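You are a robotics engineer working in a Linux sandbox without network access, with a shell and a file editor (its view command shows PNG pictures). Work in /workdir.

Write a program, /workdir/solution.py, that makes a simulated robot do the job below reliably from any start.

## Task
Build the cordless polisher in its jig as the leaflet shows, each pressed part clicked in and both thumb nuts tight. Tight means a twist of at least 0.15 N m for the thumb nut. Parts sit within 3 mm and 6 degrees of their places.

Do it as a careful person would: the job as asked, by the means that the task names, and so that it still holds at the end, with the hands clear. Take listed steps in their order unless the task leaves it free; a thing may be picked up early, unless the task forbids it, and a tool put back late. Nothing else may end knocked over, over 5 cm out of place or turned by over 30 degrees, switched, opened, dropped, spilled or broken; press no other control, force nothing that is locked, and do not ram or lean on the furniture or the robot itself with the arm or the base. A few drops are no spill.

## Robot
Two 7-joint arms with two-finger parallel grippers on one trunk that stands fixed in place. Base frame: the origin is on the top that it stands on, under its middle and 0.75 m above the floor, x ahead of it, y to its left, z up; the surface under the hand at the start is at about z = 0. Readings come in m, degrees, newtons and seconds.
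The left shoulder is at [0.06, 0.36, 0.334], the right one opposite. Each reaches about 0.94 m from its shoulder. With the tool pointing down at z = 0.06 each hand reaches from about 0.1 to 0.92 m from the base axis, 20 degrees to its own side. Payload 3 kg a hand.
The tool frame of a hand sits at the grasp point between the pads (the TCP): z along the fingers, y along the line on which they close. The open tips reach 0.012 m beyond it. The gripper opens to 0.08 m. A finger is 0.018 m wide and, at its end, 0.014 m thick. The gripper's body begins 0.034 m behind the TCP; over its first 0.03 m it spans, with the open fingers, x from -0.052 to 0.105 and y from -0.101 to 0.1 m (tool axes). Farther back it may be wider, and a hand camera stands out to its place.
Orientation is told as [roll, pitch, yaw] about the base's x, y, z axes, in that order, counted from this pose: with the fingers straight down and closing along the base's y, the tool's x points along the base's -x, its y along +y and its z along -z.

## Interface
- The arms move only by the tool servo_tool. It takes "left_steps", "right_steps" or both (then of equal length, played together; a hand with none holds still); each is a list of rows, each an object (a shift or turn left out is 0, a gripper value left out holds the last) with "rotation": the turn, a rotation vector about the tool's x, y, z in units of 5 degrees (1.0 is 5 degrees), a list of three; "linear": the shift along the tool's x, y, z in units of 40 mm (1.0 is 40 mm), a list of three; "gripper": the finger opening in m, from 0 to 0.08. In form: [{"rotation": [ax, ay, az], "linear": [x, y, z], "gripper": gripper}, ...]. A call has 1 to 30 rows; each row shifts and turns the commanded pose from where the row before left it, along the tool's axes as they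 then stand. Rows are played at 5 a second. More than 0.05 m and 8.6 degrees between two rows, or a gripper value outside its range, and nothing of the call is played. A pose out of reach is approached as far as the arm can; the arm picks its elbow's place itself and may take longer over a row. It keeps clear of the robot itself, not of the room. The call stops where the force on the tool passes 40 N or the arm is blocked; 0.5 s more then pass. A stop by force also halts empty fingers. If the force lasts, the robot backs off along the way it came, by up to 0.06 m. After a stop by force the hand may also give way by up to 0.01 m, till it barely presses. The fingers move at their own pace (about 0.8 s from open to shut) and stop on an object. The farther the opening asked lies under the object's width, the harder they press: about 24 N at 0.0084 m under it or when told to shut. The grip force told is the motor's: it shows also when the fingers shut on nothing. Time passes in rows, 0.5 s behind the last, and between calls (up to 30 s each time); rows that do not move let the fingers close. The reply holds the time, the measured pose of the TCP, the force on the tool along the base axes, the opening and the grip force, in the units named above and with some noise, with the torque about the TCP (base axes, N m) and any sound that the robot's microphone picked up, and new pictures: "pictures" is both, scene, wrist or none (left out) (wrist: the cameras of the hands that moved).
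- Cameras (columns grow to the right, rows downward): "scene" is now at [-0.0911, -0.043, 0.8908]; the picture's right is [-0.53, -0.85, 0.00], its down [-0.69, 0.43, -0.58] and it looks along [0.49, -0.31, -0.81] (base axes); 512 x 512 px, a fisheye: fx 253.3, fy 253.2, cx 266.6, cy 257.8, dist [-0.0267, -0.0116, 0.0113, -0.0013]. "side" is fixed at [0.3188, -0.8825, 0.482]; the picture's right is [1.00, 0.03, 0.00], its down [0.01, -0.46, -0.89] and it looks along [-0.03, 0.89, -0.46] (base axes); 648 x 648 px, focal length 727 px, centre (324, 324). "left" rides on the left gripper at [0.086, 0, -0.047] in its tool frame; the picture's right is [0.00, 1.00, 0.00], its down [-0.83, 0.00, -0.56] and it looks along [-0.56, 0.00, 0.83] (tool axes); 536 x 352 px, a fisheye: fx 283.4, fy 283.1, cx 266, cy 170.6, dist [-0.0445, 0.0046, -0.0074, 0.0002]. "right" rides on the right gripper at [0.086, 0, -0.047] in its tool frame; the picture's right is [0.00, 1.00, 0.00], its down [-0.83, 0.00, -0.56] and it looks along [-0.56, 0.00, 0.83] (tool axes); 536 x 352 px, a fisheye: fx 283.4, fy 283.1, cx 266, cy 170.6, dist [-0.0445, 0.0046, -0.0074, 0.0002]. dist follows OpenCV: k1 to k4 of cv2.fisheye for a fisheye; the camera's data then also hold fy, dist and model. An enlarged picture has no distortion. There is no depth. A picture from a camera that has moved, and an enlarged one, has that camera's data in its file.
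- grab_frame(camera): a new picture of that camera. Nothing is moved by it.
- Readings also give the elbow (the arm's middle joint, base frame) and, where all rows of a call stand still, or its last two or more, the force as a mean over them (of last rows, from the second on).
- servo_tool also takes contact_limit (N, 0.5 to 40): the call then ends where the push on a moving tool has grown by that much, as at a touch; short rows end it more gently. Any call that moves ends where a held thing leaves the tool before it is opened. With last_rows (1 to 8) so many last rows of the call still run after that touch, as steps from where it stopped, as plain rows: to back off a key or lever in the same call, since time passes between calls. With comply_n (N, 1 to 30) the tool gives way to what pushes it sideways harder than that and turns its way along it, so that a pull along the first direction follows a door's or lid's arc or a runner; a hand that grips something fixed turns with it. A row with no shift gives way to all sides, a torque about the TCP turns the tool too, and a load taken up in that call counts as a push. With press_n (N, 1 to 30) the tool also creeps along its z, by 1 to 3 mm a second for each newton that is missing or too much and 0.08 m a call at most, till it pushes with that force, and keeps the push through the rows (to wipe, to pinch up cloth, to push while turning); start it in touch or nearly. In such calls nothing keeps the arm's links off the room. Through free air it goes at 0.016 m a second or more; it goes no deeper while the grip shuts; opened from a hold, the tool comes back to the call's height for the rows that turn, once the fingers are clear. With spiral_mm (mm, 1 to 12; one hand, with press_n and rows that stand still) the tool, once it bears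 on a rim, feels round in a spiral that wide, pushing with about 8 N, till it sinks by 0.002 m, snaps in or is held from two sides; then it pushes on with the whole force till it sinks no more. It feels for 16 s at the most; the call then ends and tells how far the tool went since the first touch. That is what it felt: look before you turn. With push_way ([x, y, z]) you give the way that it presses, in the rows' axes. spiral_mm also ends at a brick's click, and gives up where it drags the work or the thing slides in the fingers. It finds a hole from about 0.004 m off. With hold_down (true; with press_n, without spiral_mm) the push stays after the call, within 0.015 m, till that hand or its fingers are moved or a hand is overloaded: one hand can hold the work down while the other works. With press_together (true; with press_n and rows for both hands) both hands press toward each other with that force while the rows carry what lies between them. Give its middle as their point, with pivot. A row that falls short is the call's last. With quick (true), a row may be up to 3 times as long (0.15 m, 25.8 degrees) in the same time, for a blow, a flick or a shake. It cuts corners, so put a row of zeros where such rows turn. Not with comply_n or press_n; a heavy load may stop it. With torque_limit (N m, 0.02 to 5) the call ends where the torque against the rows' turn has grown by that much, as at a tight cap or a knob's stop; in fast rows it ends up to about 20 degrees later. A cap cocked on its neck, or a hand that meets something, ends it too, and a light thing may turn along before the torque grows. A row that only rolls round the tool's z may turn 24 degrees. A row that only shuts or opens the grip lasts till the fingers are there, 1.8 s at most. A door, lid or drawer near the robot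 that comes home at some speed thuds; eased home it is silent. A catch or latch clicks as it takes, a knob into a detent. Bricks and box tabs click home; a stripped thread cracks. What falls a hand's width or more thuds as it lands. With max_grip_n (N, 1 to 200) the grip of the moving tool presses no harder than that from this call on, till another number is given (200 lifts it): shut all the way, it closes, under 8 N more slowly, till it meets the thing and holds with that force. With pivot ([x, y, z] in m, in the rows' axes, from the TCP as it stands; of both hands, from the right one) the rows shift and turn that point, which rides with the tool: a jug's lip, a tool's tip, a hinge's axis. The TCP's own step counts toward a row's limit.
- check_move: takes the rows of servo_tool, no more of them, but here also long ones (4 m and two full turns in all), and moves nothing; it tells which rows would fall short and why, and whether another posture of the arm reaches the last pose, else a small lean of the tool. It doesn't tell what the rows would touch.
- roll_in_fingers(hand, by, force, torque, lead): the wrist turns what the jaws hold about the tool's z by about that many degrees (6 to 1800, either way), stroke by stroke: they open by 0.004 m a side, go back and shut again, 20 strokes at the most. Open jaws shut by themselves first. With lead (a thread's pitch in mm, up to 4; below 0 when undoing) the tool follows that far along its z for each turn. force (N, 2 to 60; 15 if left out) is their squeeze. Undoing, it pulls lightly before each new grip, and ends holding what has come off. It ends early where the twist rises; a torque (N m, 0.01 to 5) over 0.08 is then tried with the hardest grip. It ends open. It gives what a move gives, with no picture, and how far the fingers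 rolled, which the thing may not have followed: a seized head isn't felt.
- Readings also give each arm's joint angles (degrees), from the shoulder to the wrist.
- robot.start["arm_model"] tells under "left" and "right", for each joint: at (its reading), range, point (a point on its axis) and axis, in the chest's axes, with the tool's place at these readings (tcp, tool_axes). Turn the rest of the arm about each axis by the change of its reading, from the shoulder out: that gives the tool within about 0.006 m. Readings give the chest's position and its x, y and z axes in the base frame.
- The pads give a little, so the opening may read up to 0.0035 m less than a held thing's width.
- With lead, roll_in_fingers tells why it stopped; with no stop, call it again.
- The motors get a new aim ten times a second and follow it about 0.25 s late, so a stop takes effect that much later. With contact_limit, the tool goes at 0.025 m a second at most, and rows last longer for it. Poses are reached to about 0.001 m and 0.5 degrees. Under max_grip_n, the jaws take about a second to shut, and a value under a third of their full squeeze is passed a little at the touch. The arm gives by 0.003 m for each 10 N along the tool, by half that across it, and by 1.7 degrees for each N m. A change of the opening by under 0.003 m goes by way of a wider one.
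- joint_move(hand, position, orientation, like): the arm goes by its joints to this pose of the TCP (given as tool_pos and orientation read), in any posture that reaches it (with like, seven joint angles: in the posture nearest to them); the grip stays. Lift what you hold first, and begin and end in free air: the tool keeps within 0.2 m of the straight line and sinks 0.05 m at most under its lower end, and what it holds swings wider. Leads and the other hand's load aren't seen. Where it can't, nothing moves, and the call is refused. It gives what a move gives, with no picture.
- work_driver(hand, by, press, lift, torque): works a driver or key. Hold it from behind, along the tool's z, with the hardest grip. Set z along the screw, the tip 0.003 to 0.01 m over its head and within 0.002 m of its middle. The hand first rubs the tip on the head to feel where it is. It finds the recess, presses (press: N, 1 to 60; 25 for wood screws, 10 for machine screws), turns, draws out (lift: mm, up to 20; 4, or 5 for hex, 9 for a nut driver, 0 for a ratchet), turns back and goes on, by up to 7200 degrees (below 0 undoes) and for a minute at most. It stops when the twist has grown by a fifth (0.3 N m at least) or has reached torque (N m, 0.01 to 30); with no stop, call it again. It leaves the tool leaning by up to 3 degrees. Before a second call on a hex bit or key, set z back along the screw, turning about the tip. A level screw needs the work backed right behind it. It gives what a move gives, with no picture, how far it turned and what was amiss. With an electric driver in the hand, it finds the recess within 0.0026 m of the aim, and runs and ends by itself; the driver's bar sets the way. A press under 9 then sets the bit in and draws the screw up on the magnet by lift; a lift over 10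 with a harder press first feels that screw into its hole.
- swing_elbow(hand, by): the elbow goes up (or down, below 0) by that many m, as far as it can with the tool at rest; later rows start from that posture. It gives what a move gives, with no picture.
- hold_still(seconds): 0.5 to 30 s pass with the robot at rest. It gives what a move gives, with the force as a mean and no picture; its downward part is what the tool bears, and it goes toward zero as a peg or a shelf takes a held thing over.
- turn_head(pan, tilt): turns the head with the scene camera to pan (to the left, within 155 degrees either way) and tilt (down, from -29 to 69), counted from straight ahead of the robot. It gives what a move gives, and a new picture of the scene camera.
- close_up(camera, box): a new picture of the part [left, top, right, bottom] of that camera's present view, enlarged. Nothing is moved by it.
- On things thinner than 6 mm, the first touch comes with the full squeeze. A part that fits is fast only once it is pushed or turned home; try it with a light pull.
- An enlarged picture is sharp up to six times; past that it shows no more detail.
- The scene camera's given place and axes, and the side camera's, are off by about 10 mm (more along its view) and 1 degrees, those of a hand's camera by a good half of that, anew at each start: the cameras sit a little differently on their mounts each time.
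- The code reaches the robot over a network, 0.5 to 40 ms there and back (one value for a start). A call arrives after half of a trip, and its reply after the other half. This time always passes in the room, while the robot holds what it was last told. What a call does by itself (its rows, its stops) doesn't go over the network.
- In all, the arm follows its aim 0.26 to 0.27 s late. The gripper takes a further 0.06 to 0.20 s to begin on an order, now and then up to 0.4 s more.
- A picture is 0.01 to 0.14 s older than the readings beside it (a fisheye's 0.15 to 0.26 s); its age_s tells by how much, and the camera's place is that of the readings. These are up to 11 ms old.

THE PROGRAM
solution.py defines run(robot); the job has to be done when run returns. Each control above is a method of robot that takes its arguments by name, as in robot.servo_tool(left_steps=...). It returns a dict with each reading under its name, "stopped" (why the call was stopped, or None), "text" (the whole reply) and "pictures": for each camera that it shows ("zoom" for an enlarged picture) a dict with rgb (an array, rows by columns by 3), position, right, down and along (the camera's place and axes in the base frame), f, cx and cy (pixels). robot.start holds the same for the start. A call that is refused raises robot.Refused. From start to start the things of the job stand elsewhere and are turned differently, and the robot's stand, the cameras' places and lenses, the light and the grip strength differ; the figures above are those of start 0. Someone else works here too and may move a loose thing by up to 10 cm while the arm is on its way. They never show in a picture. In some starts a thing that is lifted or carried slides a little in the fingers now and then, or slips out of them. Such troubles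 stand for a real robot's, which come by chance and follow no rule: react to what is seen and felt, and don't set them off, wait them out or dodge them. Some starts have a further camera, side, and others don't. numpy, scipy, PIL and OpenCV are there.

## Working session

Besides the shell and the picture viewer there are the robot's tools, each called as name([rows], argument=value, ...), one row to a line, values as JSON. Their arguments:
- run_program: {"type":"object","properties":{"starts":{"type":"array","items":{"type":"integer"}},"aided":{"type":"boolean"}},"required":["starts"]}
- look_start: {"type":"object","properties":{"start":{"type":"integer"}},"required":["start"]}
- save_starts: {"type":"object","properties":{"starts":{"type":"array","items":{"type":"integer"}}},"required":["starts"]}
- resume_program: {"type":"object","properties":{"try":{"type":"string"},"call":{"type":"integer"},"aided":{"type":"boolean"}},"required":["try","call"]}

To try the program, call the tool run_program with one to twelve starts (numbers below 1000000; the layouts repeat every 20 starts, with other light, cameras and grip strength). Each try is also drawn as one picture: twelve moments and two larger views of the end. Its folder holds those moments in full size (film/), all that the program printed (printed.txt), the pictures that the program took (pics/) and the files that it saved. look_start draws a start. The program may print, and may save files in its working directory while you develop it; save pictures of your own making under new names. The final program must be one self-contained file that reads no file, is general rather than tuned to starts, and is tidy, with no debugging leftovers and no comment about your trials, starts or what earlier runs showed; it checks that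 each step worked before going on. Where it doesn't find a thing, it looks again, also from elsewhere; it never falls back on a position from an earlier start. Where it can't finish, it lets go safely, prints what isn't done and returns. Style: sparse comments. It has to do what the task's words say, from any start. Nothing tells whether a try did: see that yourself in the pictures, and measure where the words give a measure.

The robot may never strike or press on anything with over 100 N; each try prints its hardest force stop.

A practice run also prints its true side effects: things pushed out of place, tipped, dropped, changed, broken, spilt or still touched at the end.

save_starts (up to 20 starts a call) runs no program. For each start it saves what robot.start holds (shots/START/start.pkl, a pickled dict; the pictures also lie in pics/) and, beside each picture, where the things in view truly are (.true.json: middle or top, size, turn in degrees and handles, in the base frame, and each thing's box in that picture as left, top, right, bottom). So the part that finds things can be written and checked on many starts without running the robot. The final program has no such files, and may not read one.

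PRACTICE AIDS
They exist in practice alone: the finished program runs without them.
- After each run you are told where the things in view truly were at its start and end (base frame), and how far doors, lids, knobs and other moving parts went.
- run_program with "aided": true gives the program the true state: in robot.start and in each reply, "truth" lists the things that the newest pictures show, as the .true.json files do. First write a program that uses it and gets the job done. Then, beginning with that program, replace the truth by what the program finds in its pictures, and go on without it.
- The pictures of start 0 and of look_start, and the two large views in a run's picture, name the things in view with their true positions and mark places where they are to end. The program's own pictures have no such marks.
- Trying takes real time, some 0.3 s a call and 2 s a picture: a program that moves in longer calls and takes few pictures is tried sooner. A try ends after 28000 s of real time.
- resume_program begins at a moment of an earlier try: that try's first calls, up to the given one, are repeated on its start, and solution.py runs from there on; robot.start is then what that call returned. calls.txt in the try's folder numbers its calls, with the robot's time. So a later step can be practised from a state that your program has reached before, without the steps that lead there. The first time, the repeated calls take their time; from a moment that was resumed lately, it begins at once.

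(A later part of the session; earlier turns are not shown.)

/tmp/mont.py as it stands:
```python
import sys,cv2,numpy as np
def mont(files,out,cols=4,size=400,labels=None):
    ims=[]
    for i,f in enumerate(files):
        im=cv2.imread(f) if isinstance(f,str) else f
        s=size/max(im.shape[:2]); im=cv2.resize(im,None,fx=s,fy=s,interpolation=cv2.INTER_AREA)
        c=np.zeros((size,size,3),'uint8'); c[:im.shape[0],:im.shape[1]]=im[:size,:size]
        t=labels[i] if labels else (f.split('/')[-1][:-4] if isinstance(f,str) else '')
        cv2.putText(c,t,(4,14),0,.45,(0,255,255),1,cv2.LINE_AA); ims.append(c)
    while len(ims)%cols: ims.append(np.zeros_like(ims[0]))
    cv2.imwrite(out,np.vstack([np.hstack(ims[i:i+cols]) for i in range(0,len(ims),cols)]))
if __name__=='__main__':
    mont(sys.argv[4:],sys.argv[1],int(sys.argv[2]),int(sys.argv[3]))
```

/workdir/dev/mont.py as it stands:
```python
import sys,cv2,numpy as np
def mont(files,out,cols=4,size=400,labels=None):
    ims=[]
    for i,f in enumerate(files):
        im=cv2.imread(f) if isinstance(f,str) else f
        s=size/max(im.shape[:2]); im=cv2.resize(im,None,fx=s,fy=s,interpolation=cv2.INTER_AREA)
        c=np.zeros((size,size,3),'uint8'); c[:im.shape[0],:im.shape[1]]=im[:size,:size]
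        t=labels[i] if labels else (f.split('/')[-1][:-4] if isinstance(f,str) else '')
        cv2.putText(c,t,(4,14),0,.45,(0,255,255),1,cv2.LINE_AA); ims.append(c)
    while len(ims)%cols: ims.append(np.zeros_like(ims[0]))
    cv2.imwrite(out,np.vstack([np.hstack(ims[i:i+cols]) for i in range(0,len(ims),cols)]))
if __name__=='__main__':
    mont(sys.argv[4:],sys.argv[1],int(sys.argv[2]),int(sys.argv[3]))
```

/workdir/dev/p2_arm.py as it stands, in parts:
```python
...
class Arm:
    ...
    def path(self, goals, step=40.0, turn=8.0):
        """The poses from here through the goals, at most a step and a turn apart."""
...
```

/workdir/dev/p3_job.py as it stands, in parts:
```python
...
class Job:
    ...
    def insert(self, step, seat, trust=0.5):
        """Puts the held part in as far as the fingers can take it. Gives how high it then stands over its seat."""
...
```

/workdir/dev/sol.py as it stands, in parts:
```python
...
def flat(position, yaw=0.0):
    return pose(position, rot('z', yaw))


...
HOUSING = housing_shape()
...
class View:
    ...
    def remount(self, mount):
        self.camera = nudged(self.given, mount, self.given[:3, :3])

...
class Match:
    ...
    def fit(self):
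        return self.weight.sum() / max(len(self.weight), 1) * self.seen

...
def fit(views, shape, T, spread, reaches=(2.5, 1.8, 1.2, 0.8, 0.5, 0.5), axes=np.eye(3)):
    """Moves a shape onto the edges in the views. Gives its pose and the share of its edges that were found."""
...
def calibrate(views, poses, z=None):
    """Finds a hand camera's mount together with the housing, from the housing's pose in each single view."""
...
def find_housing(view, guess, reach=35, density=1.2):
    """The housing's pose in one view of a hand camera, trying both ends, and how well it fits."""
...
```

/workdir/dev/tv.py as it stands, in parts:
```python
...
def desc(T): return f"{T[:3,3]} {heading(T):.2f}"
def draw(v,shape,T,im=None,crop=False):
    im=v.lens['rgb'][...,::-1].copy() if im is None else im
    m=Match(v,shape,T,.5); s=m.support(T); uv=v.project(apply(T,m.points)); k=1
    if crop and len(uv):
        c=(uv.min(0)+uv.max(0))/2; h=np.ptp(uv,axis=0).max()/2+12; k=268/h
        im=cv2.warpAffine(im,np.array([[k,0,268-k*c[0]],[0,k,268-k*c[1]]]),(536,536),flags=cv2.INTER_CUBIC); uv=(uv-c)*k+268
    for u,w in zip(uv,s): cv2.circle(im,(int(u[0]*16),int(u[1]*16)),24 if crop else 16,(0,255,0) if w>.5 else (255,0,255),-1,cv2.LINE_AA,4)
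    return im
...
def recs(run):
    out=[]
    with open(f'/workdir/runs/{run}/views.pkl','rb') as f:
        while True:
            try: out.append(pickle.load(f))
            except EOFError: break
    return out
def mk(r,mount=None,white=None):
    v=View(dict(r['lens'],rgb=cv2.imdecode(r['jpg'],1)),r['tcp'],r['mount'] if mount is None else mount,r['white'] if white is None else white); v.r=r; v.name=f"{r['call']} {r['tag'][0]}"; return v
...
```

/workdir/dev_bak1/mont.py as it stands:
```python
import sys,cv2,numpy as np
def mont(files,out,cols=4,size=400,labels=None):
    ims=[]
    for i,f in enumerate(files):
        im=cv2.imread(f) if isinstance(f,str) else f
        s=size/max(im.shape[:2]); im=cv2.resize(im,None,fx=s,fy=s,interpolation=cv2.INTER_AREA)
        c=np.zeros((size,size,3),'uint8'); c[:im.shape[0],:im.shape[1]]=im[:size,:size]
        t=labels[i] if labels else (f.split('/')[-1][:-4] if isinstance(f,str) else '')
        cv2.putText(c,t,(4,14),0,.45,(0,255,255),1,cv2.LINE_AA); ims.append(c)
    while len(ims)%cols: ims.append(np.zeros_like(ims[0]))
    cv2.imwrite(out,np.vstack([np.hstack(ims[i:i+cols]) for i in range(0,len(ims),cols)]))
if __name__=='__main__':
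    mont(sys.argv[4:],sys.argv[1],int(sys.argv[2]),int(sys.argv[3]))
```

run_program(starts=[13,14], aided=true)

```text
start 13: the program ran to its end; ended at 883 s after 722 calls; force stops 0; side effects: none; picture: runs/024_start13/film.png
truly, at the start (base frame, m): ball bearing middle [0.307, 0.155, 0.012], turned -90.0 degrees; spindle bush middle [0.227, 0.215, 0.012], turned -90.0 degrees; motor middle [0.227, 0.285, 0.017], turned -90.0 degrees; battery pack middle [0.302, 0.355, 0.016], turned -90.0 degrees; top shell middle [0.316, -0.327, 0.018], turned -90.0 degrees; balance ring middle [0.227, 0.355, 0.012], turned -90.0 degrees; geared spindle middle [0.232, 0.155, 0.035], turned -90.0 degrees; speed control middle [0.307, 0.215, 0.028], turned -90.0 degrees; switch middle [0.307, 0.27, 0.028], turned -90.0 degrees; thumb nut middle [0.227, -0.21, 0.012], turned -90.0 degrees; thumb nut middle [0.227, -0.265, 0.012], turned -90.0 degrees; speed wheel middle [0.209, 0.06, 0.012], turned -90.0 degrees; power button middle [0.209, -0.12, 0.012], turned -90.0 degrees; backing plate middle [0.23, -0.345, 0.02], turned -90.0 degrees; polishing pad middle [0.23, -0.43, 0.017], turned -90.0 degrees; white helmet right vent slider middle [0.702, -0.182, 0.246], slid to -0.0 (shut 0.0, open 0.009)
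truly, at the end (base frame, m): ball bearing middle [0.273, 0.08, 0.016], turned 45.0 degrees; spindle bush middle [0.273, 0.08, 0.032], turned -168.0 degrees; motor middle [0.273, 0.038, 0.021], turned -90.0 degrees; battery pack middle [0.272, -0.108, 0.02], turned -90.0 degrees; top shell middle [0.272, -0.031, 0.031], turned -90.0 degrees; balance ring middle [0.273, 0.08, 0.049], turned -134.0 degrees; geared spindle middle [0.273, 0.08, 0.039], turned -122.0 degrees; speed control middle [0.272, -0.03, 0.032], turned -90.0 degrees; switch middle [0.273, -0.057, 0.032], turned -90.0 degrees; thumb nut middle [0.272, 0.001, 0.049], turned 48.0 degrees; thumb nut middle [0.272, -0.154, 0.049], turned 40.0 degrees; speed wheel middle [0.272, -0.03, 0.05], turned 14.0 degrees; power button middle [0.273, -0.057, 0.05], turned -15.0 degrees; backing plate middle [0.273, 0.08, 0.07], turned -48.0 degrees; polishing pad middle [0.23, -0.43, 0.017], turned -90.0 degrees; polisher leaflet middle [0.468, 0.375, 0.133], turned -90.0 degrees
truly, parts that move: white helmet right vent slider slides from 0 (shut) to 9 (open) mm: -0 at the start, -0 to -0 on the way, -0 at the end; red helmet right vent slider slides from 0 (shut) to 9 (open) mm: -0 at the start, -0 to -0 on the way, -0 at the end
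polishing pad: no way was found to take the polishing pad
polishing pad: the polishing pad was not found
Stopped: the polishing pad was not found
Not done: polishing pad

start 14: the program ran to its end; ended at 910 s after 617 calls; force stops 1, the hardest at 40 N; side effects: none; picture: runs/024_start14/film.png
truly, at the start (base frame, m): ball bearing middle [0.307, 0.155, 0.012], turned -90.0 degrees; spindle bush middle [0.227, 0.215, 0.012], turned -90.0 degrees; motor middle [0.227, 0.285, 0.017], turned -90.0 degrees; battery pack middle [0.302, 0.355, 0.016], turned -90.0 degrees; top shell middle [0.316, -0.327, 0.018], turned -90.0 degrees; balance ring middle [0.227, 0.355, 0.012], turned -90.0 degrees; geared spindle middle [0.232, 0.155, 0.035], turned -90.0 degrees; speed control middle [0.307, 0.215, 0.028], turned -90.0 degrees; switch middle [0.307, 0.27, 0.028], turned -90.0 degrees; thumb nut middle [0.227, -0.21, 0.012], turned -90.0 degrees; thumb nut middle [0.227, -0.265, 0.012], turned -90.0 degrees; speed wheel middle [0.209, 0.06, 0.012], turned -90.0 degrees; power button middle [0.209, -0.12, 0.012], turned -90.0 degrees; backing plate middle [0.23, -0.345, 0.02], turned -90.0 degrees; polishing pad middle [0.23, -0.43, 0.017], turned -90.0 degrees; red helmet right vent slider middle [0.643, 0.419, 0.207], slid to -0.0 (shut 0.0, open 0.009)
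truly, at the end (base frame, m): ball bearing middle [0.272, 0.08, 0.016], turned 47.0 degrees; spindle bush middle [0.271, 0.081, 0.032], turned -160.0 degrees; motor middle [0.271, 0.038, 0.021], turned -89.0 degrees; battery pack middle [0.272, -0.108, 0.02], turned -90.0 degrees; top shell middle [0.273, -0.03, 0.031], turned -90.0 degrees; balance ring middle [0.271, 0.081, 0.049], turned -156.0 degrees; geared spindle middle [0.272, 0.081, 0.039], turned -122.0 degrees; speed control middle [0.272, -0.03, 0.032], turned -90.0 degrees; switch middle [0.272, -0.057, 0.031], turned -90.0 degrees; thumb nut middle [0.272, 0.001, 0.049], turned 47.0 degrees; thumb nut middle [0.272, -0.154, 0.049], turned 40.0 degrees; speed wheel middle [0.272, -0.03, 0.05], turned 13.0 degrees; power button middle [0.272, -0.057, 0.05], turned -9.0 degrees; backing plate middle [0.271, 0.081, 0.07], turned -47.0 degrees; polishing pad middle [0.23, -0.43, 0.017], turned -90.0 degrees; paper cup middle [0.414, -0.227, 0.028], turned -90.0 degrees
truly, parts that move: red helmet right vent slider slides from 0 (shut) to 9 (open) mm: -0 at the start, -0 to -0 on the way, -0 at the end; white helmet visor turns from 0 (shut) to 75 (open) degrees: -0 at the start, -0 to -0 on the way, -0 at the end
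backing plate: stopped in row 6 (left hand): the force on the tool passed its limit at 40 N (the readings are from after the stop); the commanded pose is now the measured one
backing plate: stopped in row 5 (left hand): the held thing left the tool; the commanded pose is now the measured one
backing plate: the backing plate was not found
backing plate: the backing plate was not found
Stopped: the backing plate was not found
Not done: backing plate, polishing pad
```

```bash
cd /workdir; grep -v "settle\|stroke" runs/024_start13/log.txt | cut -c1-190 | sed -n '1,400p' | awk '/== polishing pad/{p++} p<1 || n++<14'
```

```text
  14 cal view [267.47 -31.3   10.78] 90.33 0.88
  20 cal view [271.12 -24.36   8.78] 90.24 0.75
  24 cal view [270.53 -27.25  10.61] 90.14 0.85
  29 cal view [276.68 -28.43  10.74] 90.32 0.9
  29 CAL left [ 2.7   2.65  6.58  0.63 -0.41  0.14] [272.11 -29.91   5.21] 89.85 [0.89 0.74 0.86 0.91]
  37    floor True 6.10 [ 0.4 -1.2  0.6]
  40 CAL left [ 2.63  3.36  5.86  0.69 -0.39  0.14] [272.11 -29.91   6.1 ] 89.86 [0.88 0.69 0.84 0.9 ]
  88 cal view [274.72 -36.09   5.56] 90.40 0.87
  95 cal view [277.7  -28.12   5.97] 90.39 0.77
 100 cal view [278.56 -27.68   6.45] 90.45 0.84
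 106 cal view [269.43 -23.95   5.78] 90.41 0.89
 106 CAL right [ 6.79 -4.34 -1.56 -0.8  -0.21  0.3 ] [272.02 -29.87   6.1 ] 90.09 [0.83 0.74 0.82 0.87]
 131 == ball bearing call 55
 131    seen {'bearing': [(0.86, [307, 155])], 'spindle': [(0.81, [232, 155])], 'bush': [(0.8, [227, 214])], 'motor': [(0.6, [228, 280])], 'switch': [(0.85, [307, 270])], 'speed': [(0.88, [3
 142    housing 0.88 [272.05 -29.65   6.1 ] 90.11
 142    plan 45.0 0 0 40.0 margin 3 tried 1 room 10.7
 147    inspect [(1.0, '[307.16 155.41   6.1 ] 0.00', 'TRUE-off [-0.16 -0.41  0.35] yaw -90.0 tilt 0')] [0.99 0.09]
 151    grip [-0.16 -0.61 -0.7 ] gap 24.8 43.9
 151    carry [79, 79, 79, 79, 79, 79, 79, 79, 79, 79, 79, 79, 76, 76, 79, 79, 79, 76]
 158    hold 0.88 [-0.37 -0.05  0.23] TRUE-off [ 0.89  0.05 -0.15] yaw 45.0 tilt 0
 164    entry -1.5 False [ 0.5 -0.6 -0.3]
 165    seat 3.8 [-0.2 -0.6  1.3] [-0.09  0.01]
 171    tamp bearing 8 -0.2 [0.1 0.2 0.2]
 172 == geared spindle call 81
 175    housing 0.71 [272.51 -29.18   6.1 ] 90.08
 175    plan 120.0 0 0 22.0 margin 3 tried 1 room 37.2
 178    inspect [(0.71, '[231.88 155.24   6.1 ] 0.00', 'TRUE-off [ 0.12 -0.24 -0.1 ] yaw -90.0 tilt 0')] [0.71 0.41]
 184    grip [-0.38 -0.84 -0.5 ] gap 7.6 44.0
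 184    carry [74, 74, 77, 77, 80, 80]
 187    hold 0.59 [ 0.07 -0.03 -0.53] TRUE-off [-0.11 -0.7  -0.2 ] yaw -120.0 tilt 0
 187    hold alt 0.63 [ 6.5  -0.17 -0.1 ] 17.0
 193    entry -3.6 False [-0.4 -0.5  0.3]
 196    *** heard: snap call 103
 196    seat 0.2 [-0.7 -1.3  5. ] [-0.25  0.11]
 200    placed 0.73 [-0.07 -0.37] 0.00 app 1.00 TRUE-off [-0.35  0.18 -0.4 ] yaw -120.0 tilt 0
 200 == spindle bush call 107
 202    pin 0.83 [0.06 0.21] [272.41  81.03]
 202    plan 150.0 0 0 32.0 margin 3 tried 1 room 6.9
 205    inspect [(0.95, '[227.03 215.09   6.1 ] 0.00', 'TRUE-off [-0.03 -0.09 -0.  ] yaw -90.0 tilt 0')] [0.95 0.1 ]
 210    grip [-0.03  0.51  1.  ] gap 16.4 44.0
 210    carry [38, 41, 44, 44, 44, 47, 92, 98, 98]
 214    hold 0.84 [-2.05  0.04 -0.07] TRUE-off [0.13 0.99 0.1 ] yaw -166.0 tilt 0
 221    entry -3.7 False [0.4 1.7 0.1]
 224    *** heard: pop call 127
 225    *** heard: snap call 128
 225    seat -0.6 [0.2 0.1 0.4] [ 0.07 -0.59]
 228    placed 0.83 [ 0.13 -0.59] 0.00 app 1.00 TRUE-off [-0.35 -0.82 -0.3 ] yaw -166.0 tilt 0
 234    tamp spindle 10 0.1 [-0.8 -0.3  2.2]
 235 == motor call 136
 236    housing 0.65 [272.26 -29.47   6.1 ] 90.06
 236    plan 87.4 -16 0 42.0 margin 3 tried 2 room 7.8
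 239    inspect [(0.67, '[227.24 280.67   6.1 ] 89.62', 'TRUE-off [-0.27 -0.67  0.  ] yaw -90.0 tilt 0')] [0.67 0.36]
 246    grip [-0.17 -1.07 -0.61] gap 27.0 44.0
 246    carry [51, 51, 51, 51, 66, 66, 66, 63, 108, 108, 108, 108, 105, 99]
 251    hold 0.65 [ 0.43  0.09 -0.71] TRUE-off [-0.49 -0.68  0.58] yaw -90.0 tilt 0
 251    hold alt 0.79 [3.11 0.25 1.94] 10.5
 256    entry -3.5 False [ 0.3  0.1 -0.7]
 256    seat 2.6 [ 0.2  0.1 -0.3] [0.39 0.74]
 264    tamp motor 8 0.1 [-0.3  0.2  0.7]
 264 == switch call 160
 266    housing 0.72 [272.3  -29.34   6.1 ] 90.08
 266    plan 90.0 0 0 38.0 margin 3 tried 1 room 14.2
 269    inspect [(0.95, '[307.06 270.4    6.1 ] 90.38', 'TRUE-off [-0.06 -0.4   0.4 ] yaw -90.0 tilt 0')] [0.95 0.32]
 275    grip [-1.06 -0.7  -0.4 ] gap 23.0 43.8
 275    carry [78, 78, 84, 84, 84, 78, 78, 78, 99, 102, 102, 102, 81, 87, 87, 87, 81, 69]
 282    hold 0.71 [ 0.46 -0.16 -0.35] TRUE-off [ 0.64 -0.38 -0.1 ] yaw -90.0 tilt 1
 285    entry -3.1 False [-0.5 -0.5 -0.4]
 286    *** heard: snap call 176
 286    seat 0.5 [-0.4  0.1  0.5] [-0.17 -0.08]
 290    placed 0.78 [-0.13 -0.05] -0.05 app 1.00 TRUE-off [-0.33 -0.66  0.4 ] yaw -90.0 tilt 0
 290 == speed control call 180
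 292    housing 0.61 [272.31 -29.47   6.1 ] 90.03
 292    plan 90.1 0 0 50.0 margin 3 tried 1 room 45.3
 295    inspect [(0.91, '[307.03 215.35   6.1 ] 90.27', 'TRUE-off [-0.03 -0.35  0.4 ] yaw -90.0 tilt 0')] [0.91 0.34]
 302    grip [-0.43 -0.35  0.5 ] gap 34.9 44.1
 302    carry [77, 77, 77, 77, 77, 95, 104, 104, 104, 104, 89, 89, 89, 89]
 308    hold 0.78 [-0.23  0.11 -0.17] TRUE-off [ 0.27 -0.56 -0.  ] yaw -90.0 tilt 1
 311    entry -3.7 False [ 0.2  0.  -0.1]
 312    *** heard: snap call 198
 312    seat 0.3 [-1.2 -2.7  6. ] [-0.06  0.32]
 317    placed 0.89 [-0.2   0.54] -0.10 app 1.00 TRUE-off [-0.31  0.47  0.4 ] yaw -90.0 tilt 0
 317 == battery pack call 202
 319    housing 0.64 [272.01 -29.31   6.1 ] 90.00
 319    plan 89.3 0 0 52.0 margin 3 tried 1 room 17.9
 322    inspect [(0.76, '[302.09 355.22   6.1 ] 90.18', 'TRUE-off [-0.09 -0.22  0.  ] yaw -90.0 tilt 0')] [0.76 0.5 ]
 329    grip [0.91 0.88 0.1 ] gap 37.6 43.7
 329    carry [78, 78, 78, 78, 78, 78, 78, 78, 78, 78, 78, 99, 102, 102, 102, 102, 102, 102, 87, 87, 87, 87, 87, 87, 87]
 337    hold 0.87 [ 0.14  0.08 -0.72] TRUE-off [ 0.24 -0.03 -0.1 ] yaw -90.0 tilt 0
 341    entry -2.2 False [ 0.2  0.  -1.2]
 343    seat 0.1 [ 0.5 -1.7  1.8] [-0.01  0.53]
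 347    placed 0.89 [0.33 0.95] -0.19 app 1.00 TRUE-off [-0.01  0.31  0.  ] yaw -90.0 tilt 0
 347 == top shell call 223
 347    seen {'bearing': [], 'spindle': [], 'bush': [], 'motor': [], 'switch': [], 'speed': [], 'battery': [], 'lid': [(0.94, [316, -327])], 'nut': [(0.99, [227, -264]), (0.97, [227, -209])]
 358    pin 0.96 [ 0.34 -0.43] [272.34   1.27]
 360    pin 0.68 [-0.09 -0.35] [ 271.92 -153.66]
 360    studs [272.26 -29.7    6.1 ] 89.84 154.9
 360    plan -90.0 0 0 70.0 margin 3 tried 1 room 7.8
 362    inspect [(0.89, '[ 316.1  -327.13    6.1 ] 89.86', 'TRUE-off [-0.1   0.13 -0.1 ] yaw -90.0 tilt 0')] [0.89 0.89]
 368    grip [0.2  1.53 1.5 ] gap 55.2 43.4
 368    carry [78, 78, 84, 87, 87, 87, 87, 87, 87, 87, 87, 87, 87, 99, 102, 102, 102]
 374    hold 0.89 [ 0.62  0.21 -0.43] TRUE-off [-0.14 -0.07  0.3 ] yaw -90.0 tilt 0
 378    entry -3.4 False [ 0.2 -0.7  0.2]
 382    seat 0.1 [-0.8 -0.3  5.6] [-0.14 -0.73]
 386    placed 0.75 [ 0.28 -0.14] 0.16 app 1.00 TRUE-off [-0.26 -0.3  -0.1 ] yaw -90.0 tilt 0
 386 == first thumb nut call 250
 391    pin 1.0 [-0.19  0.38] [272.15   1.69]
 391    plan -105.0 0 0 33.5 margin 3 tried 1 room 8.4
 396    inspect [(0.94, '[ 227.   -210.06    6.1 ] 0.00', 'TRUE-off [ 0.    0.06 -0.15] yaw -90.0 tilt 0')] [0.94 0.38]
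 401    grip [-0.9   0.46  0.4 ] gap 17.2 43.9
 401    carry [38, 41, 68, 71, 74, 74, 74, 71, 71, 71, 71, 77, 80, 80, 80, 80, 80, 80, 82, 82]
 408    hold 0.85 [-0.11  0.14  0.01] TRUE-off [-0.12  0.1  -0.65] yaw 62.0 tilt 0
 414    entry -4.0 False [-0.5 -1.1 -0.4]
 503    roll ['fingers rolled: 83.0', 'stopped: the twist at the wrist rose to the torque asked for']
 506    placed 0.93 [-0.03 -0.24] 0.00 app 1.00 TRUE-off [-0.34 -0.3  -0.15] yaw 48.0 tilt 0
 506 == second thumb nut call 298
 514    pin 0.98 [-0.72  0.17] [ 271.2  -153.53]
 514    plan -120.0 0 0 33.5 margin 3 tried 1 room 10.8
 519    inspect [(0.98, '[ 227.32 -265.      6.1 ] 0.00', 'TRUE-off [-0.32  0.   -0.15] yaw -90.0 tilt 0')] [0.98 0.4 ]
 525    grip [ 0.28 -0.4   0.1 ] gap 17.8 44.3
 525    carry [37, 37, 37, 37, 37, 37, 37, 37, 37, 37, 46, 64, 64, 70, 76, 76, 79, 79, 79, 81, 81]
 531    hold 0.82 [-0.66  0.09 -0.34] TRUE-off [0.49 0.51 0.45] yaw 55.0 tilt 0
 536    entry -4.1 False [-0.2 -3.8 -0.3]
 617    roll ['fingers rolled: 2.0', 'stopped: the twist at the wrist rose to the torque asked for']
 620    placed 0.93 [-0.01  0.18] 0.00 app 1.00 TRUE-off [ 0.08 -0.31 -0.15] yaw 40.0 tilt 0
 620 == power button call 347
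 622    pin 0.79 [ 0.25 -0.26] [272.43 -56.95]
 622    plan -165.0 0 0 31.0 margin 3 tried 1 room 10.0
 626    inspect [(0.99, '[ 209.37 -120.12    6.1 ] 0.00', 'TRUE-off [-0.37  0.12 -0.3 ] yaw -90.0 tilt 0')] [0.99 0.36]
 631    grip [-0.67  0.02  1.2 ] gap 15.7 44.5
 631    carry [41, 65, 68, 71, 71, 71, 71, 77, 80, 82, 82]
 635    hold 0.88 [ 0.46  0.14 -1.37] TRUE-off [ 0.04 -0.38  0.5 ] yaw -15.0 tilt 1
 640    entry -4.0 False [-0.1  0.5  0.1]
 642    *** heard: snap, pop call 365
 642    seat 0.1 [-0.5 -0.4  5.3] [0.41 0.22]
 647    placed 1.0 [ 0.56 -0.4 ] 0.00 app 1.00 TRUE-off [ 0.81 -0.31  0.5 ] yaw -15.0 tilt 0
 651    tamp spindle 10 0.2 [-0.2  0.8  2.3]
 658    tamp speed 10 0.3 [-0.9 -0.1 -0.2]
 663    tamp button 10 -0.2 [0.  0.  2.1]
 664 == speed wheel call 381
 666    pin 0.74 [ 0.32 -0.3 ] [272.58 -30.  ]
 666    plan -195.0 0 0 30.0 margin 3 tried 1 room 12.2
 670    inspect [(0.99, '[209.01  59.71   6.1 ] 0.00', 'TRUE-off [-0.01  0.29  0.4 ] yaw -90.0 tilt 0')] [0.98]
 675    grip [0.29 0.59 1.1 ] gap 14.2 44.0
 675    carry [38, 41, 44, 65, 68, 74, 77, 77, 80, 83, 83, 83, 83, 82, 82]
 680    hold 0.74 [ 0.97  0.12 -1.  ] TRUE-off [ 0.07  0.22 -0.2 ] yaw 14.0 tilt 0
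 687    entry -3.8 False [-0.4 -0.5 -0.3]
 689    *** heard: snap call 402
 689    seat 0.3 [ 0.3  0.1 -0.1] [-0.25  0.55]
 693    placed 0.99 [ 0.34 -0.25] 0.00 app 1.00 TRUE-off [-0.26 -0.3  -0.3 ] yaw 14.0 tilt 0
 693 == balance ring call 406
 703    pin 0.81 [0.18 0.07] [272.75  80.37]
 703    plan 135.0 0 0 46.0 margin 3 tried 2 room 100.0
 709    inspect [(0.95, '[226.72 355.2    6.1 ] 0.00', 'TRUE-off [ 0.28 -0.2  -0.1 ] yaw -90.0 tilt 0')] [0.95 0.32]
 715    grip [-1.12 -0.1   0.7 ] gap 31.1 44.0
 715    carry [38, 38, 38, 38, 38, 38, 38, 38, 44, 44, 44, 71, 95, 97, 97]
 720    hold 0.96 [-0.87  0.06  0.16] TRUE-off [ 0.44  0.1  -0.2 ] yaw -135.0 tilt 0
 725    entry -4.2 False [ 0.2  0.6 -1.2]
 727    *** heard: pop call 428
 729    seat 0.1 [ 0.8 -0.7  0.3] [-0.86 -0.39]
 733    placed 0.94 [-0.83 -0.03] 0.00 app 1.00 TRUE-off [-0.56 -0.3  -0.1 ] yaw -135.0 tilt 0
 738    *** heard: snap call 436
 738    tamp spindle 10 -0.1 [0.  0.7 0.9]
 743    tamp wheel 10 0.0 [0.1 1.  0.6]
 748    tamp button 10 -0.5 [-0.1 -0.3  2.4]
 749 == backing plate call 444
 765    pin 0.83 [ 0.29 -0.09] [272.86  80.22]
 765    plan -135.0 -8 0 64.0 margin 3 tried 16 room 23.7
 769    inspect [(0.93, '[ 230.3 -345.     6.1] 0.00', 'TRUE-off [-0.3  0.   0.4] yaw -90.0 tilt 0')] [0.93 0.24]
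 776    grip [-0.9   0.2  -0.53] gap 48.3 43.3
 776    carry [43, 43, 43, 43, 46, 46, 46, 79, 91, 91, 91, 88, 88, 91, 91, 91, 91, 91, 91, 91, 103, 103, 103]
 784    hold 0.96 [-0.01  0.24  0.09] TRUE-off [-0.22 -0.82 -0.6 ] yaw -46.0 tilt 0
 787    entry -4.8 False [ 1.4 -1.3 -0.2]
 790    *** heard: snap, pop call 481
 790    seat 0.5 [ 0.1 -0.2  0. ] [-0.65  0.07]
 793    placed 0.75 [ 0.31 -0.48] 0.00 app 1.00 TRUE-off [ 0.44 -0.3   0.4 ] yaw -48.0 tilt 1
 798    tamp plate 10 -0.0 [-0.7 -0.6  3.5]
 804    tamp wheel 10 0.1 [ 0.4 -0.4  0.3]
 811    tamp button 10 -0.1 [ 0.4 -0.3  2.3]
 811 == polishing pad call 498
 817    pin 0.91 [0.15 0.01] [272.71  80.32]
 826 TROUBLE no way was found to take the polishing pad
 881 TROUBLE the polishing pad was not found
 882 Traceback (most recent call last):
  File "solution.py", line 1426, in run
    job.run()
    ~~~~~~~^^
  File "solution.py", line 1406, in run
    self.build(step)
    ~~~~~~~~~~^^^^^^
  File "solution.py", line 1352, in build
    T = self.locate(step)
  File "solution.py", line 1048, in locate
```

```bash
cd /workdir; awk '/== backing plate/{p=1} p' runs/024_start14/log.txt | cut -c1-190 | head -50; grep -E "CAL|moving|SPIRAL|TROUBLE|pop|MISSED|alt" runs/024_start14/log.txt | cut -c1-150
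```

```text
 751 == backing plate call 439
 764    pin 0.77 [ 1.08 -0.73] [272.37  78.88]
 764    plan -135.0 -8 0 64.0 margin 3 tried 16 room 23.6
 768    inspect [(0.92, '[ 230.16 -345.25    6.1 ] 0.00', 'TRUE-off [-0.16  0.25  0.4 ] yaw -90.0 tilt 0')] [0.92 0.19]
 772    settle 2 [ 0.5  -0.16 -0.87]
 775    grip [-1.16  0.45  0.27] gap 48.9 22.5
 775    carry [43, 43, 43, 43, 46, 46, 46, 79, 91, 91, 91, 88, 88, 91, 91, 91, 91, 91, 91, 91, 103, 103, 103]
 782    hold 0.98 [ 0.03 -0.01 -0.65] TRUE-off [0.6  0.22 0.8 ] yaw -45.0 tilt 0
 784    settle 0 [ 0.09 -0.08 -0.6 ]
 785    entry -1.6 False [ 0.3  0.1 -1.3]
 788    *** heard: snap, pop call 474
 788    STOP servo_tool stopped in row 6 (left hand): the force on the tool passed its limit at 40 N (the readings are from after the stop); the commanded pose is now the measured one
 788 TROUBLE stopped in row 6 (left hand): the force on the tool passed its limit at 40 N (the readings are from after the stop); the commanded pose is now the measured one
 788    plan -135.0 0 0 64.0 margin 3 tried 2 room 23.3
 788    carry [103, 103, 103, 91, 88, 88, 91, 91, 91, 91, 88, 88, 88, 88, 88, 76, 43, 43, 43, 43, 43, 47, 47]
 792    STOP servo_tool stopped in row 5 (left hand): the held thing left the tool; the commanded pose is now the measured one
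 800    hunt 0.4 [266.7   76.81  51.01] -1.31 tilt 18.8 TRUE-off [0.03 3.4  6.21] yaw -47.0 tilt 1
 800    hunt 0.39 [276.68  76.22  49.44] 0.08 tilt 4.9 TRUE-off [-5.23  3.72  7.11] yaw -47.0 tilt 1
 800    hunt 0.38 [261.77  79.14  48.05] -0.29 tilt 8.1 TRUE-off [7.85 0.55 8.58] yaw -47.0 tilt 1
 800    hunt 0.37 [263.9  78.7  49.4] -0.25 tilt 8.1 TRUE-off [6.12 0.65 7.24] yaw -47.0 tilt 1
 800    hunt 0.27 [287.88  75.08  41.9 ] 5.05 tilt 26.8 TRUE-off [-11.35   3.37  16.05] yaw -47.0 tilt 1
 800    hunt 0.27 [273.36  80.15  23.63] 2.97 tilt 25.2 TRUE-off [ 3.18 -0.65 34.15] yaw -47.0 tilt 1
 800    hunt 0.23 [280.83  69.27  41.56] -2.35 tilt 21.5 TRUE-off [-5.07 13.05 15.88] yaw -47.0 tilt 1
 800    hunt 0.18 [278.58  72.    45.35] -1.18 tilt 19.2 TRUE-off [-5.03 12.62 11.89] yaw -47.0 tilt 1
 857 TROUBLE the backing plate was not found
 908 TROUBLE the backing plate was not found
 909 Traceback (most recent call last):
  File "solution.py", line 1426, in run
    job.run()
    ~~~~~~~^^
  File "solution.py", line 1406, in run
    self.build(step)
    ~~~~~~~~~~^^^^^^
  File "solution.py", line 1352, in build
    T = self.locate(step)
  File "solution.py", line 1048, in locate
    self.search(step)
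    ~~~~~~~~~~~^^^^^^
  File "solution.py", line 1044, in search
    raise Lost(f'the {step.name} was not found')
<run_path>.Lost: the backing plate was not found

  29 CAL left [-0.58 -8.63 11.27  0.46  0.38 -0.16] [271.7  -30.14   5.91] 89.94 [0.83 0.75 0.87 0.89]
  40 CAL left [-0.59 -8.47 11.1   0.48  0.38 -0.17] [271.7  -30.14   6.1 ] 89.95 [0.82 0.74 0.87 0.89]
 105 CAL right [  0.69   3.59 -10.53   0.18   0.56  -0.35] [271.94 -30.71   6.1 ] 90.08 [0.68 0.75 0.81 0.9 ]
 210    *** heard: pop call 121
 280    SPIRAL [ 0.2  0.1 -5.8]
 662    *** heard: pop call 371
 707    SPIRAL [ 0.2  0.4 -7.1]
 788    *** heard: snap, pop call 474
 788 TROUBLE stopped in row 6 (left hand): the force on the tool passed its limit at 40 N (the readings are from after the stop); the commanded pose i
 857 TROUBLE the backing plate was not found
 908 TROUBLE the backing plate was not found
```

```bash
cd /workdir; cat > /tmp/c4.py <<'E'
import sys; sys.path.insert(0,'/workdir/dev')
from tv import *
G=flat([272,-30,6],90)
ims=[]
for run,hand in (('024_start14','right'),('024_start14','left'),('024_start13','right'),('024_start13','left')):
    V=[mk(r,np.zeros(6)) for r in recs(run) if r['tag'][0]=='cal' and r['hand']==hand]
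    F=[find_housing(v,G) for v in V]; P=[f[0] for f in F]
    print(run,hand,len(V),np.array([f[1] for f in F]))
    for out in range(len(V)):
        vs=[v for i,v in enumerate(V) if i!=out]; ps=[v for i,v in enumerate(P) if i!=out]
        m,H,s=calibrate(vs,ps,6.0); v=V[out]; v.remount(m)
        T,q=fit([v],HOUSING,H,[5,5,8,0,0,3])
        print('  out',out,m,desc(H),np.array(s),'off',(T-H)[:3,3],round(q,2))
        if out==0 and run=='024_start14' and hand=='right':
            ims=[draw(v,HOUSING,H),draw(v,HOUSING,T)]
cv2.imwrite('/tmp/m.png',cv2.resize(np.vstack([i[130:400] for i in ims]),None,fx=2,fy=2))
E
python /tmp/c4.py; grep -E "housing|inspect|pin" runs/024_start14/log.txt | cut -c1-140 | head -24
```

```text
024_start14 right 4 [0.71 0.77 0.81 0.91]
  out 0 [  0.68   3.45 -10.42   0.17   0.57  -0.33] [271.98 -30.78   6.  ] 90.07 [0.75 0.81 0.91] off [-0.15  0.25 -0.02] 0.71
  out 1 [  1.06   4.08 -10.43   0.32   0.43  -0.25] [271.89 -30.63   6.  ] 89.97 [0.7  0.81 0.91] off [ 0.36  0.26 -0.27] 0.74
  out 2 [  0.41   3.44 -10.38   0.16   0.64  -0.4 ] [271.89 -30.75   6.  ] 90.17 [0.69 0.76 0.91] off [0.22 0.14 0.14] 0.8
  out 3 [  0.53   3.72 -10.27   0.18   0.61  -0.28] [271.99 -30.47   6.  ] 90.07 [0.71 0.76 0.81] off [-0.19 -0.35  0.06] 0.91
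024_start14 left 4 [0.82 0.76 0.87 0.89]
  out 0 [-0.61 -8.64 11.16  0.45  0.38 -0.16] [271.69 -30.1    6.  ] 89.94 [0.74 0.87 0.9 ] off [-0.16 -0.12  0.15] 0.81
  out 1 [-0.34 -8.33 11.23  0.53  0.32 -0.21] [271.69 -30.15   6.  ] 90.01 [0.82 0.87 0.89] off [ 0.05 -0.2  -0.2 ] 0.75
  out 2 [-0.51 -8.61 11.18  0.45  0.36 -0.15] [271.69 -30.13   6.  ] 89.92 [0.82 0.74 0.89] off [0.   0.03 0.12] 0.86
  out 3 [-0.63 -8.47 11.22  0.48  0.4  -0.14] [271.73 -30.18   6.  ] 89.94 [0.82 0.75 0.87] off [-0.14  0.05  0.  ] 0.9
024_start13 right 4 [0.87 0.77 0.84 0.89]
  out 0 [ 6.59 -4.64 -1.25 -0.85 -0.22  0.38] [272.25 -29.72   6.  ] 90.02 [0.75 0.84 0.9 ] off [-0.29 -0.48 -0.31] 0.84
  out 1 [ 6.99 -3.49 -1.66 -0.49 -0.24  0.16] [272.06 -29.92   6.  ] 90.21 [0.85 0.84 0.9 ] off [-0.2   0.63 -0.44] 0.68
  out 2 [ 6.58 -4.54 -1.48 -0.84 -0.16  0.28] [271.99 -29.94   6.  ] 90.13 [0.83 0.74 0.87] off [0.19 0.19 0.36] 0.84
  out 3 [ 7.17 -4.51 -1.32 -0.82 -0.26  0.32] [271.81 -29.73   6.  ] 90.02 [0.84 0.75 0.84] off [ 0.23 -0.42 -0.17] 0.88
024_start13 left 4 [0.88 0.76 0.85 0.9 ]
  out 0 [ 2.54  3.24  5.94  0.67 -0.37  0.16] [272.12 -29.88   6.  ] 89.86 [0.7  0.84 0.9 ] off [ 0.01 -0.07 -0.03] 0.88
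  out 1 [ 2.81  3.56  5.85  0.78 -0.44  0.16] [272.11 -29.94   6.  ] 89.83 [0.88 0.86 0.9 ] off [ 0.    0.09 -0.36] 0.74
  out 2 [ 2.55  3.26  6.06  0.65 -0.37  0.08] [272.12 -29.85   6.  ] 89.92 [0.87 0.74 0.9 ] off [-0.08 -0.38 -0.11] 0.85
  out 3 [ 2.59  3.45  5.93  0.71 -0.38  0.12] [272.14 -29.99   6.  ] 89.87 [0.87 0.71 0.84] off [-0.04  0.14  0.11] 0.9
 128    seen {'bearing': [(0.87, [307, 155])], 'spindle': [(0.81, [232, 155])], 'bush': [(0.9, [227, 214])], 'motor': [(0.76, [227, 280])], 
 134    housing 0.84 [272.11 -30.95   6.1 ] 90.08
 141    inspect [(1.0, '[306.98 154.99   6.1 ] 0.00', 'TRUE-off [0.02 0.01 0.35] yaw -90.0 tilt 0')] [1.  0.1]
 167 == geared spindle call 83
 170    housing 0.77 [272.1  -30.73   6.1 ] 90.09
 173    inspect [(0.9, '[231.88 154.88   6.1 ] 0.00', 'TRUE-off [ 0.12  0.12 -0.1 ] yaw -90.0 tilt 0')] [0.9  0.45]
 191 == spindle bush call 104
 192    pin 0.87 [-0.96  0.31] [270.96  79.58]
 196    inspect [(0.95, '[226.94 214.62   6.1 ] 0.00', 'TRUE-off [ 0.06  0.38 -0.  ] yaw -90.0 tilt 0')] [0.95 0.13]
 224    tamp spindle 10 0.2 [-0.5  1.3  2.4]
 226    housing 0.69 [271.64 -30.52   6.1 ] 90.27
 229    inspect [(0.84, '[226.93 279.71   6.1 ] 89.65', 'TRUE-off [0.03 0.29 0.  ] yaw -90.0 tilt 0')] [0.84 0.6 ]
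 256    housing 0.81 [271.45 -30.58   6.1 ] 90.26
 259    inspect [(0.97, '[306.92 270.07   6.1 ] 90.31', 'TRUE-off [ 0.08 -0.07  0.4 ] yaw -90.0 tilt 0')] [0.97 0.34]
 286    housing 0.67 [271.43 -29.66   6.1 ] 90.17
 289    inspect [(0.94, '[306.82 214.91   6.1 ] 90.29', 'TRUE-off [0.18 0.09 0.4 ] yaw -90.0 tilt 0')] [0.94 0.39]
 311    housing 0.68 [271.32 -30.56   6.1 ] 90.14
 315    inspect [(1.0, '[301.85 355.18   6.1 ] 90.26', 'TRUE-off [ 0.15 -0.18 -0.  ] yaw -90.0 tilt 0')] [1.   0.64]
 342    seen {'bearing': [], 'spindle': [], 'bush': [], 'motor': [], 'switch': [], 'speed': [], 'battery': [], 'lid': [(0.97, [316, -327])],
 353    pin 0.96 [0.08 0.  ] [271.33   0.45]
 356    pin 0.85 [-0.22  0.31] [ 271.39 -154.25]
 358    inspect [(0.93, '[ 315.86 -327.46    6.1 ] 89.98', 'TRUE-off [ 0.14  0.46 -0.1 ] yaw -90.0 tilt 0')] [0.93 0.93]
 384    pin 1.0 [0.13 0.1 ] [271.46   0.7 ]
 390    inspect [(0.95, '[ 226.89 -210.16    6.1 ] 0.00', 'TRUE-off [ 0.11  0.16 -0.15] yaw -90.0 tilt 0')] [0.95 0.35]
```

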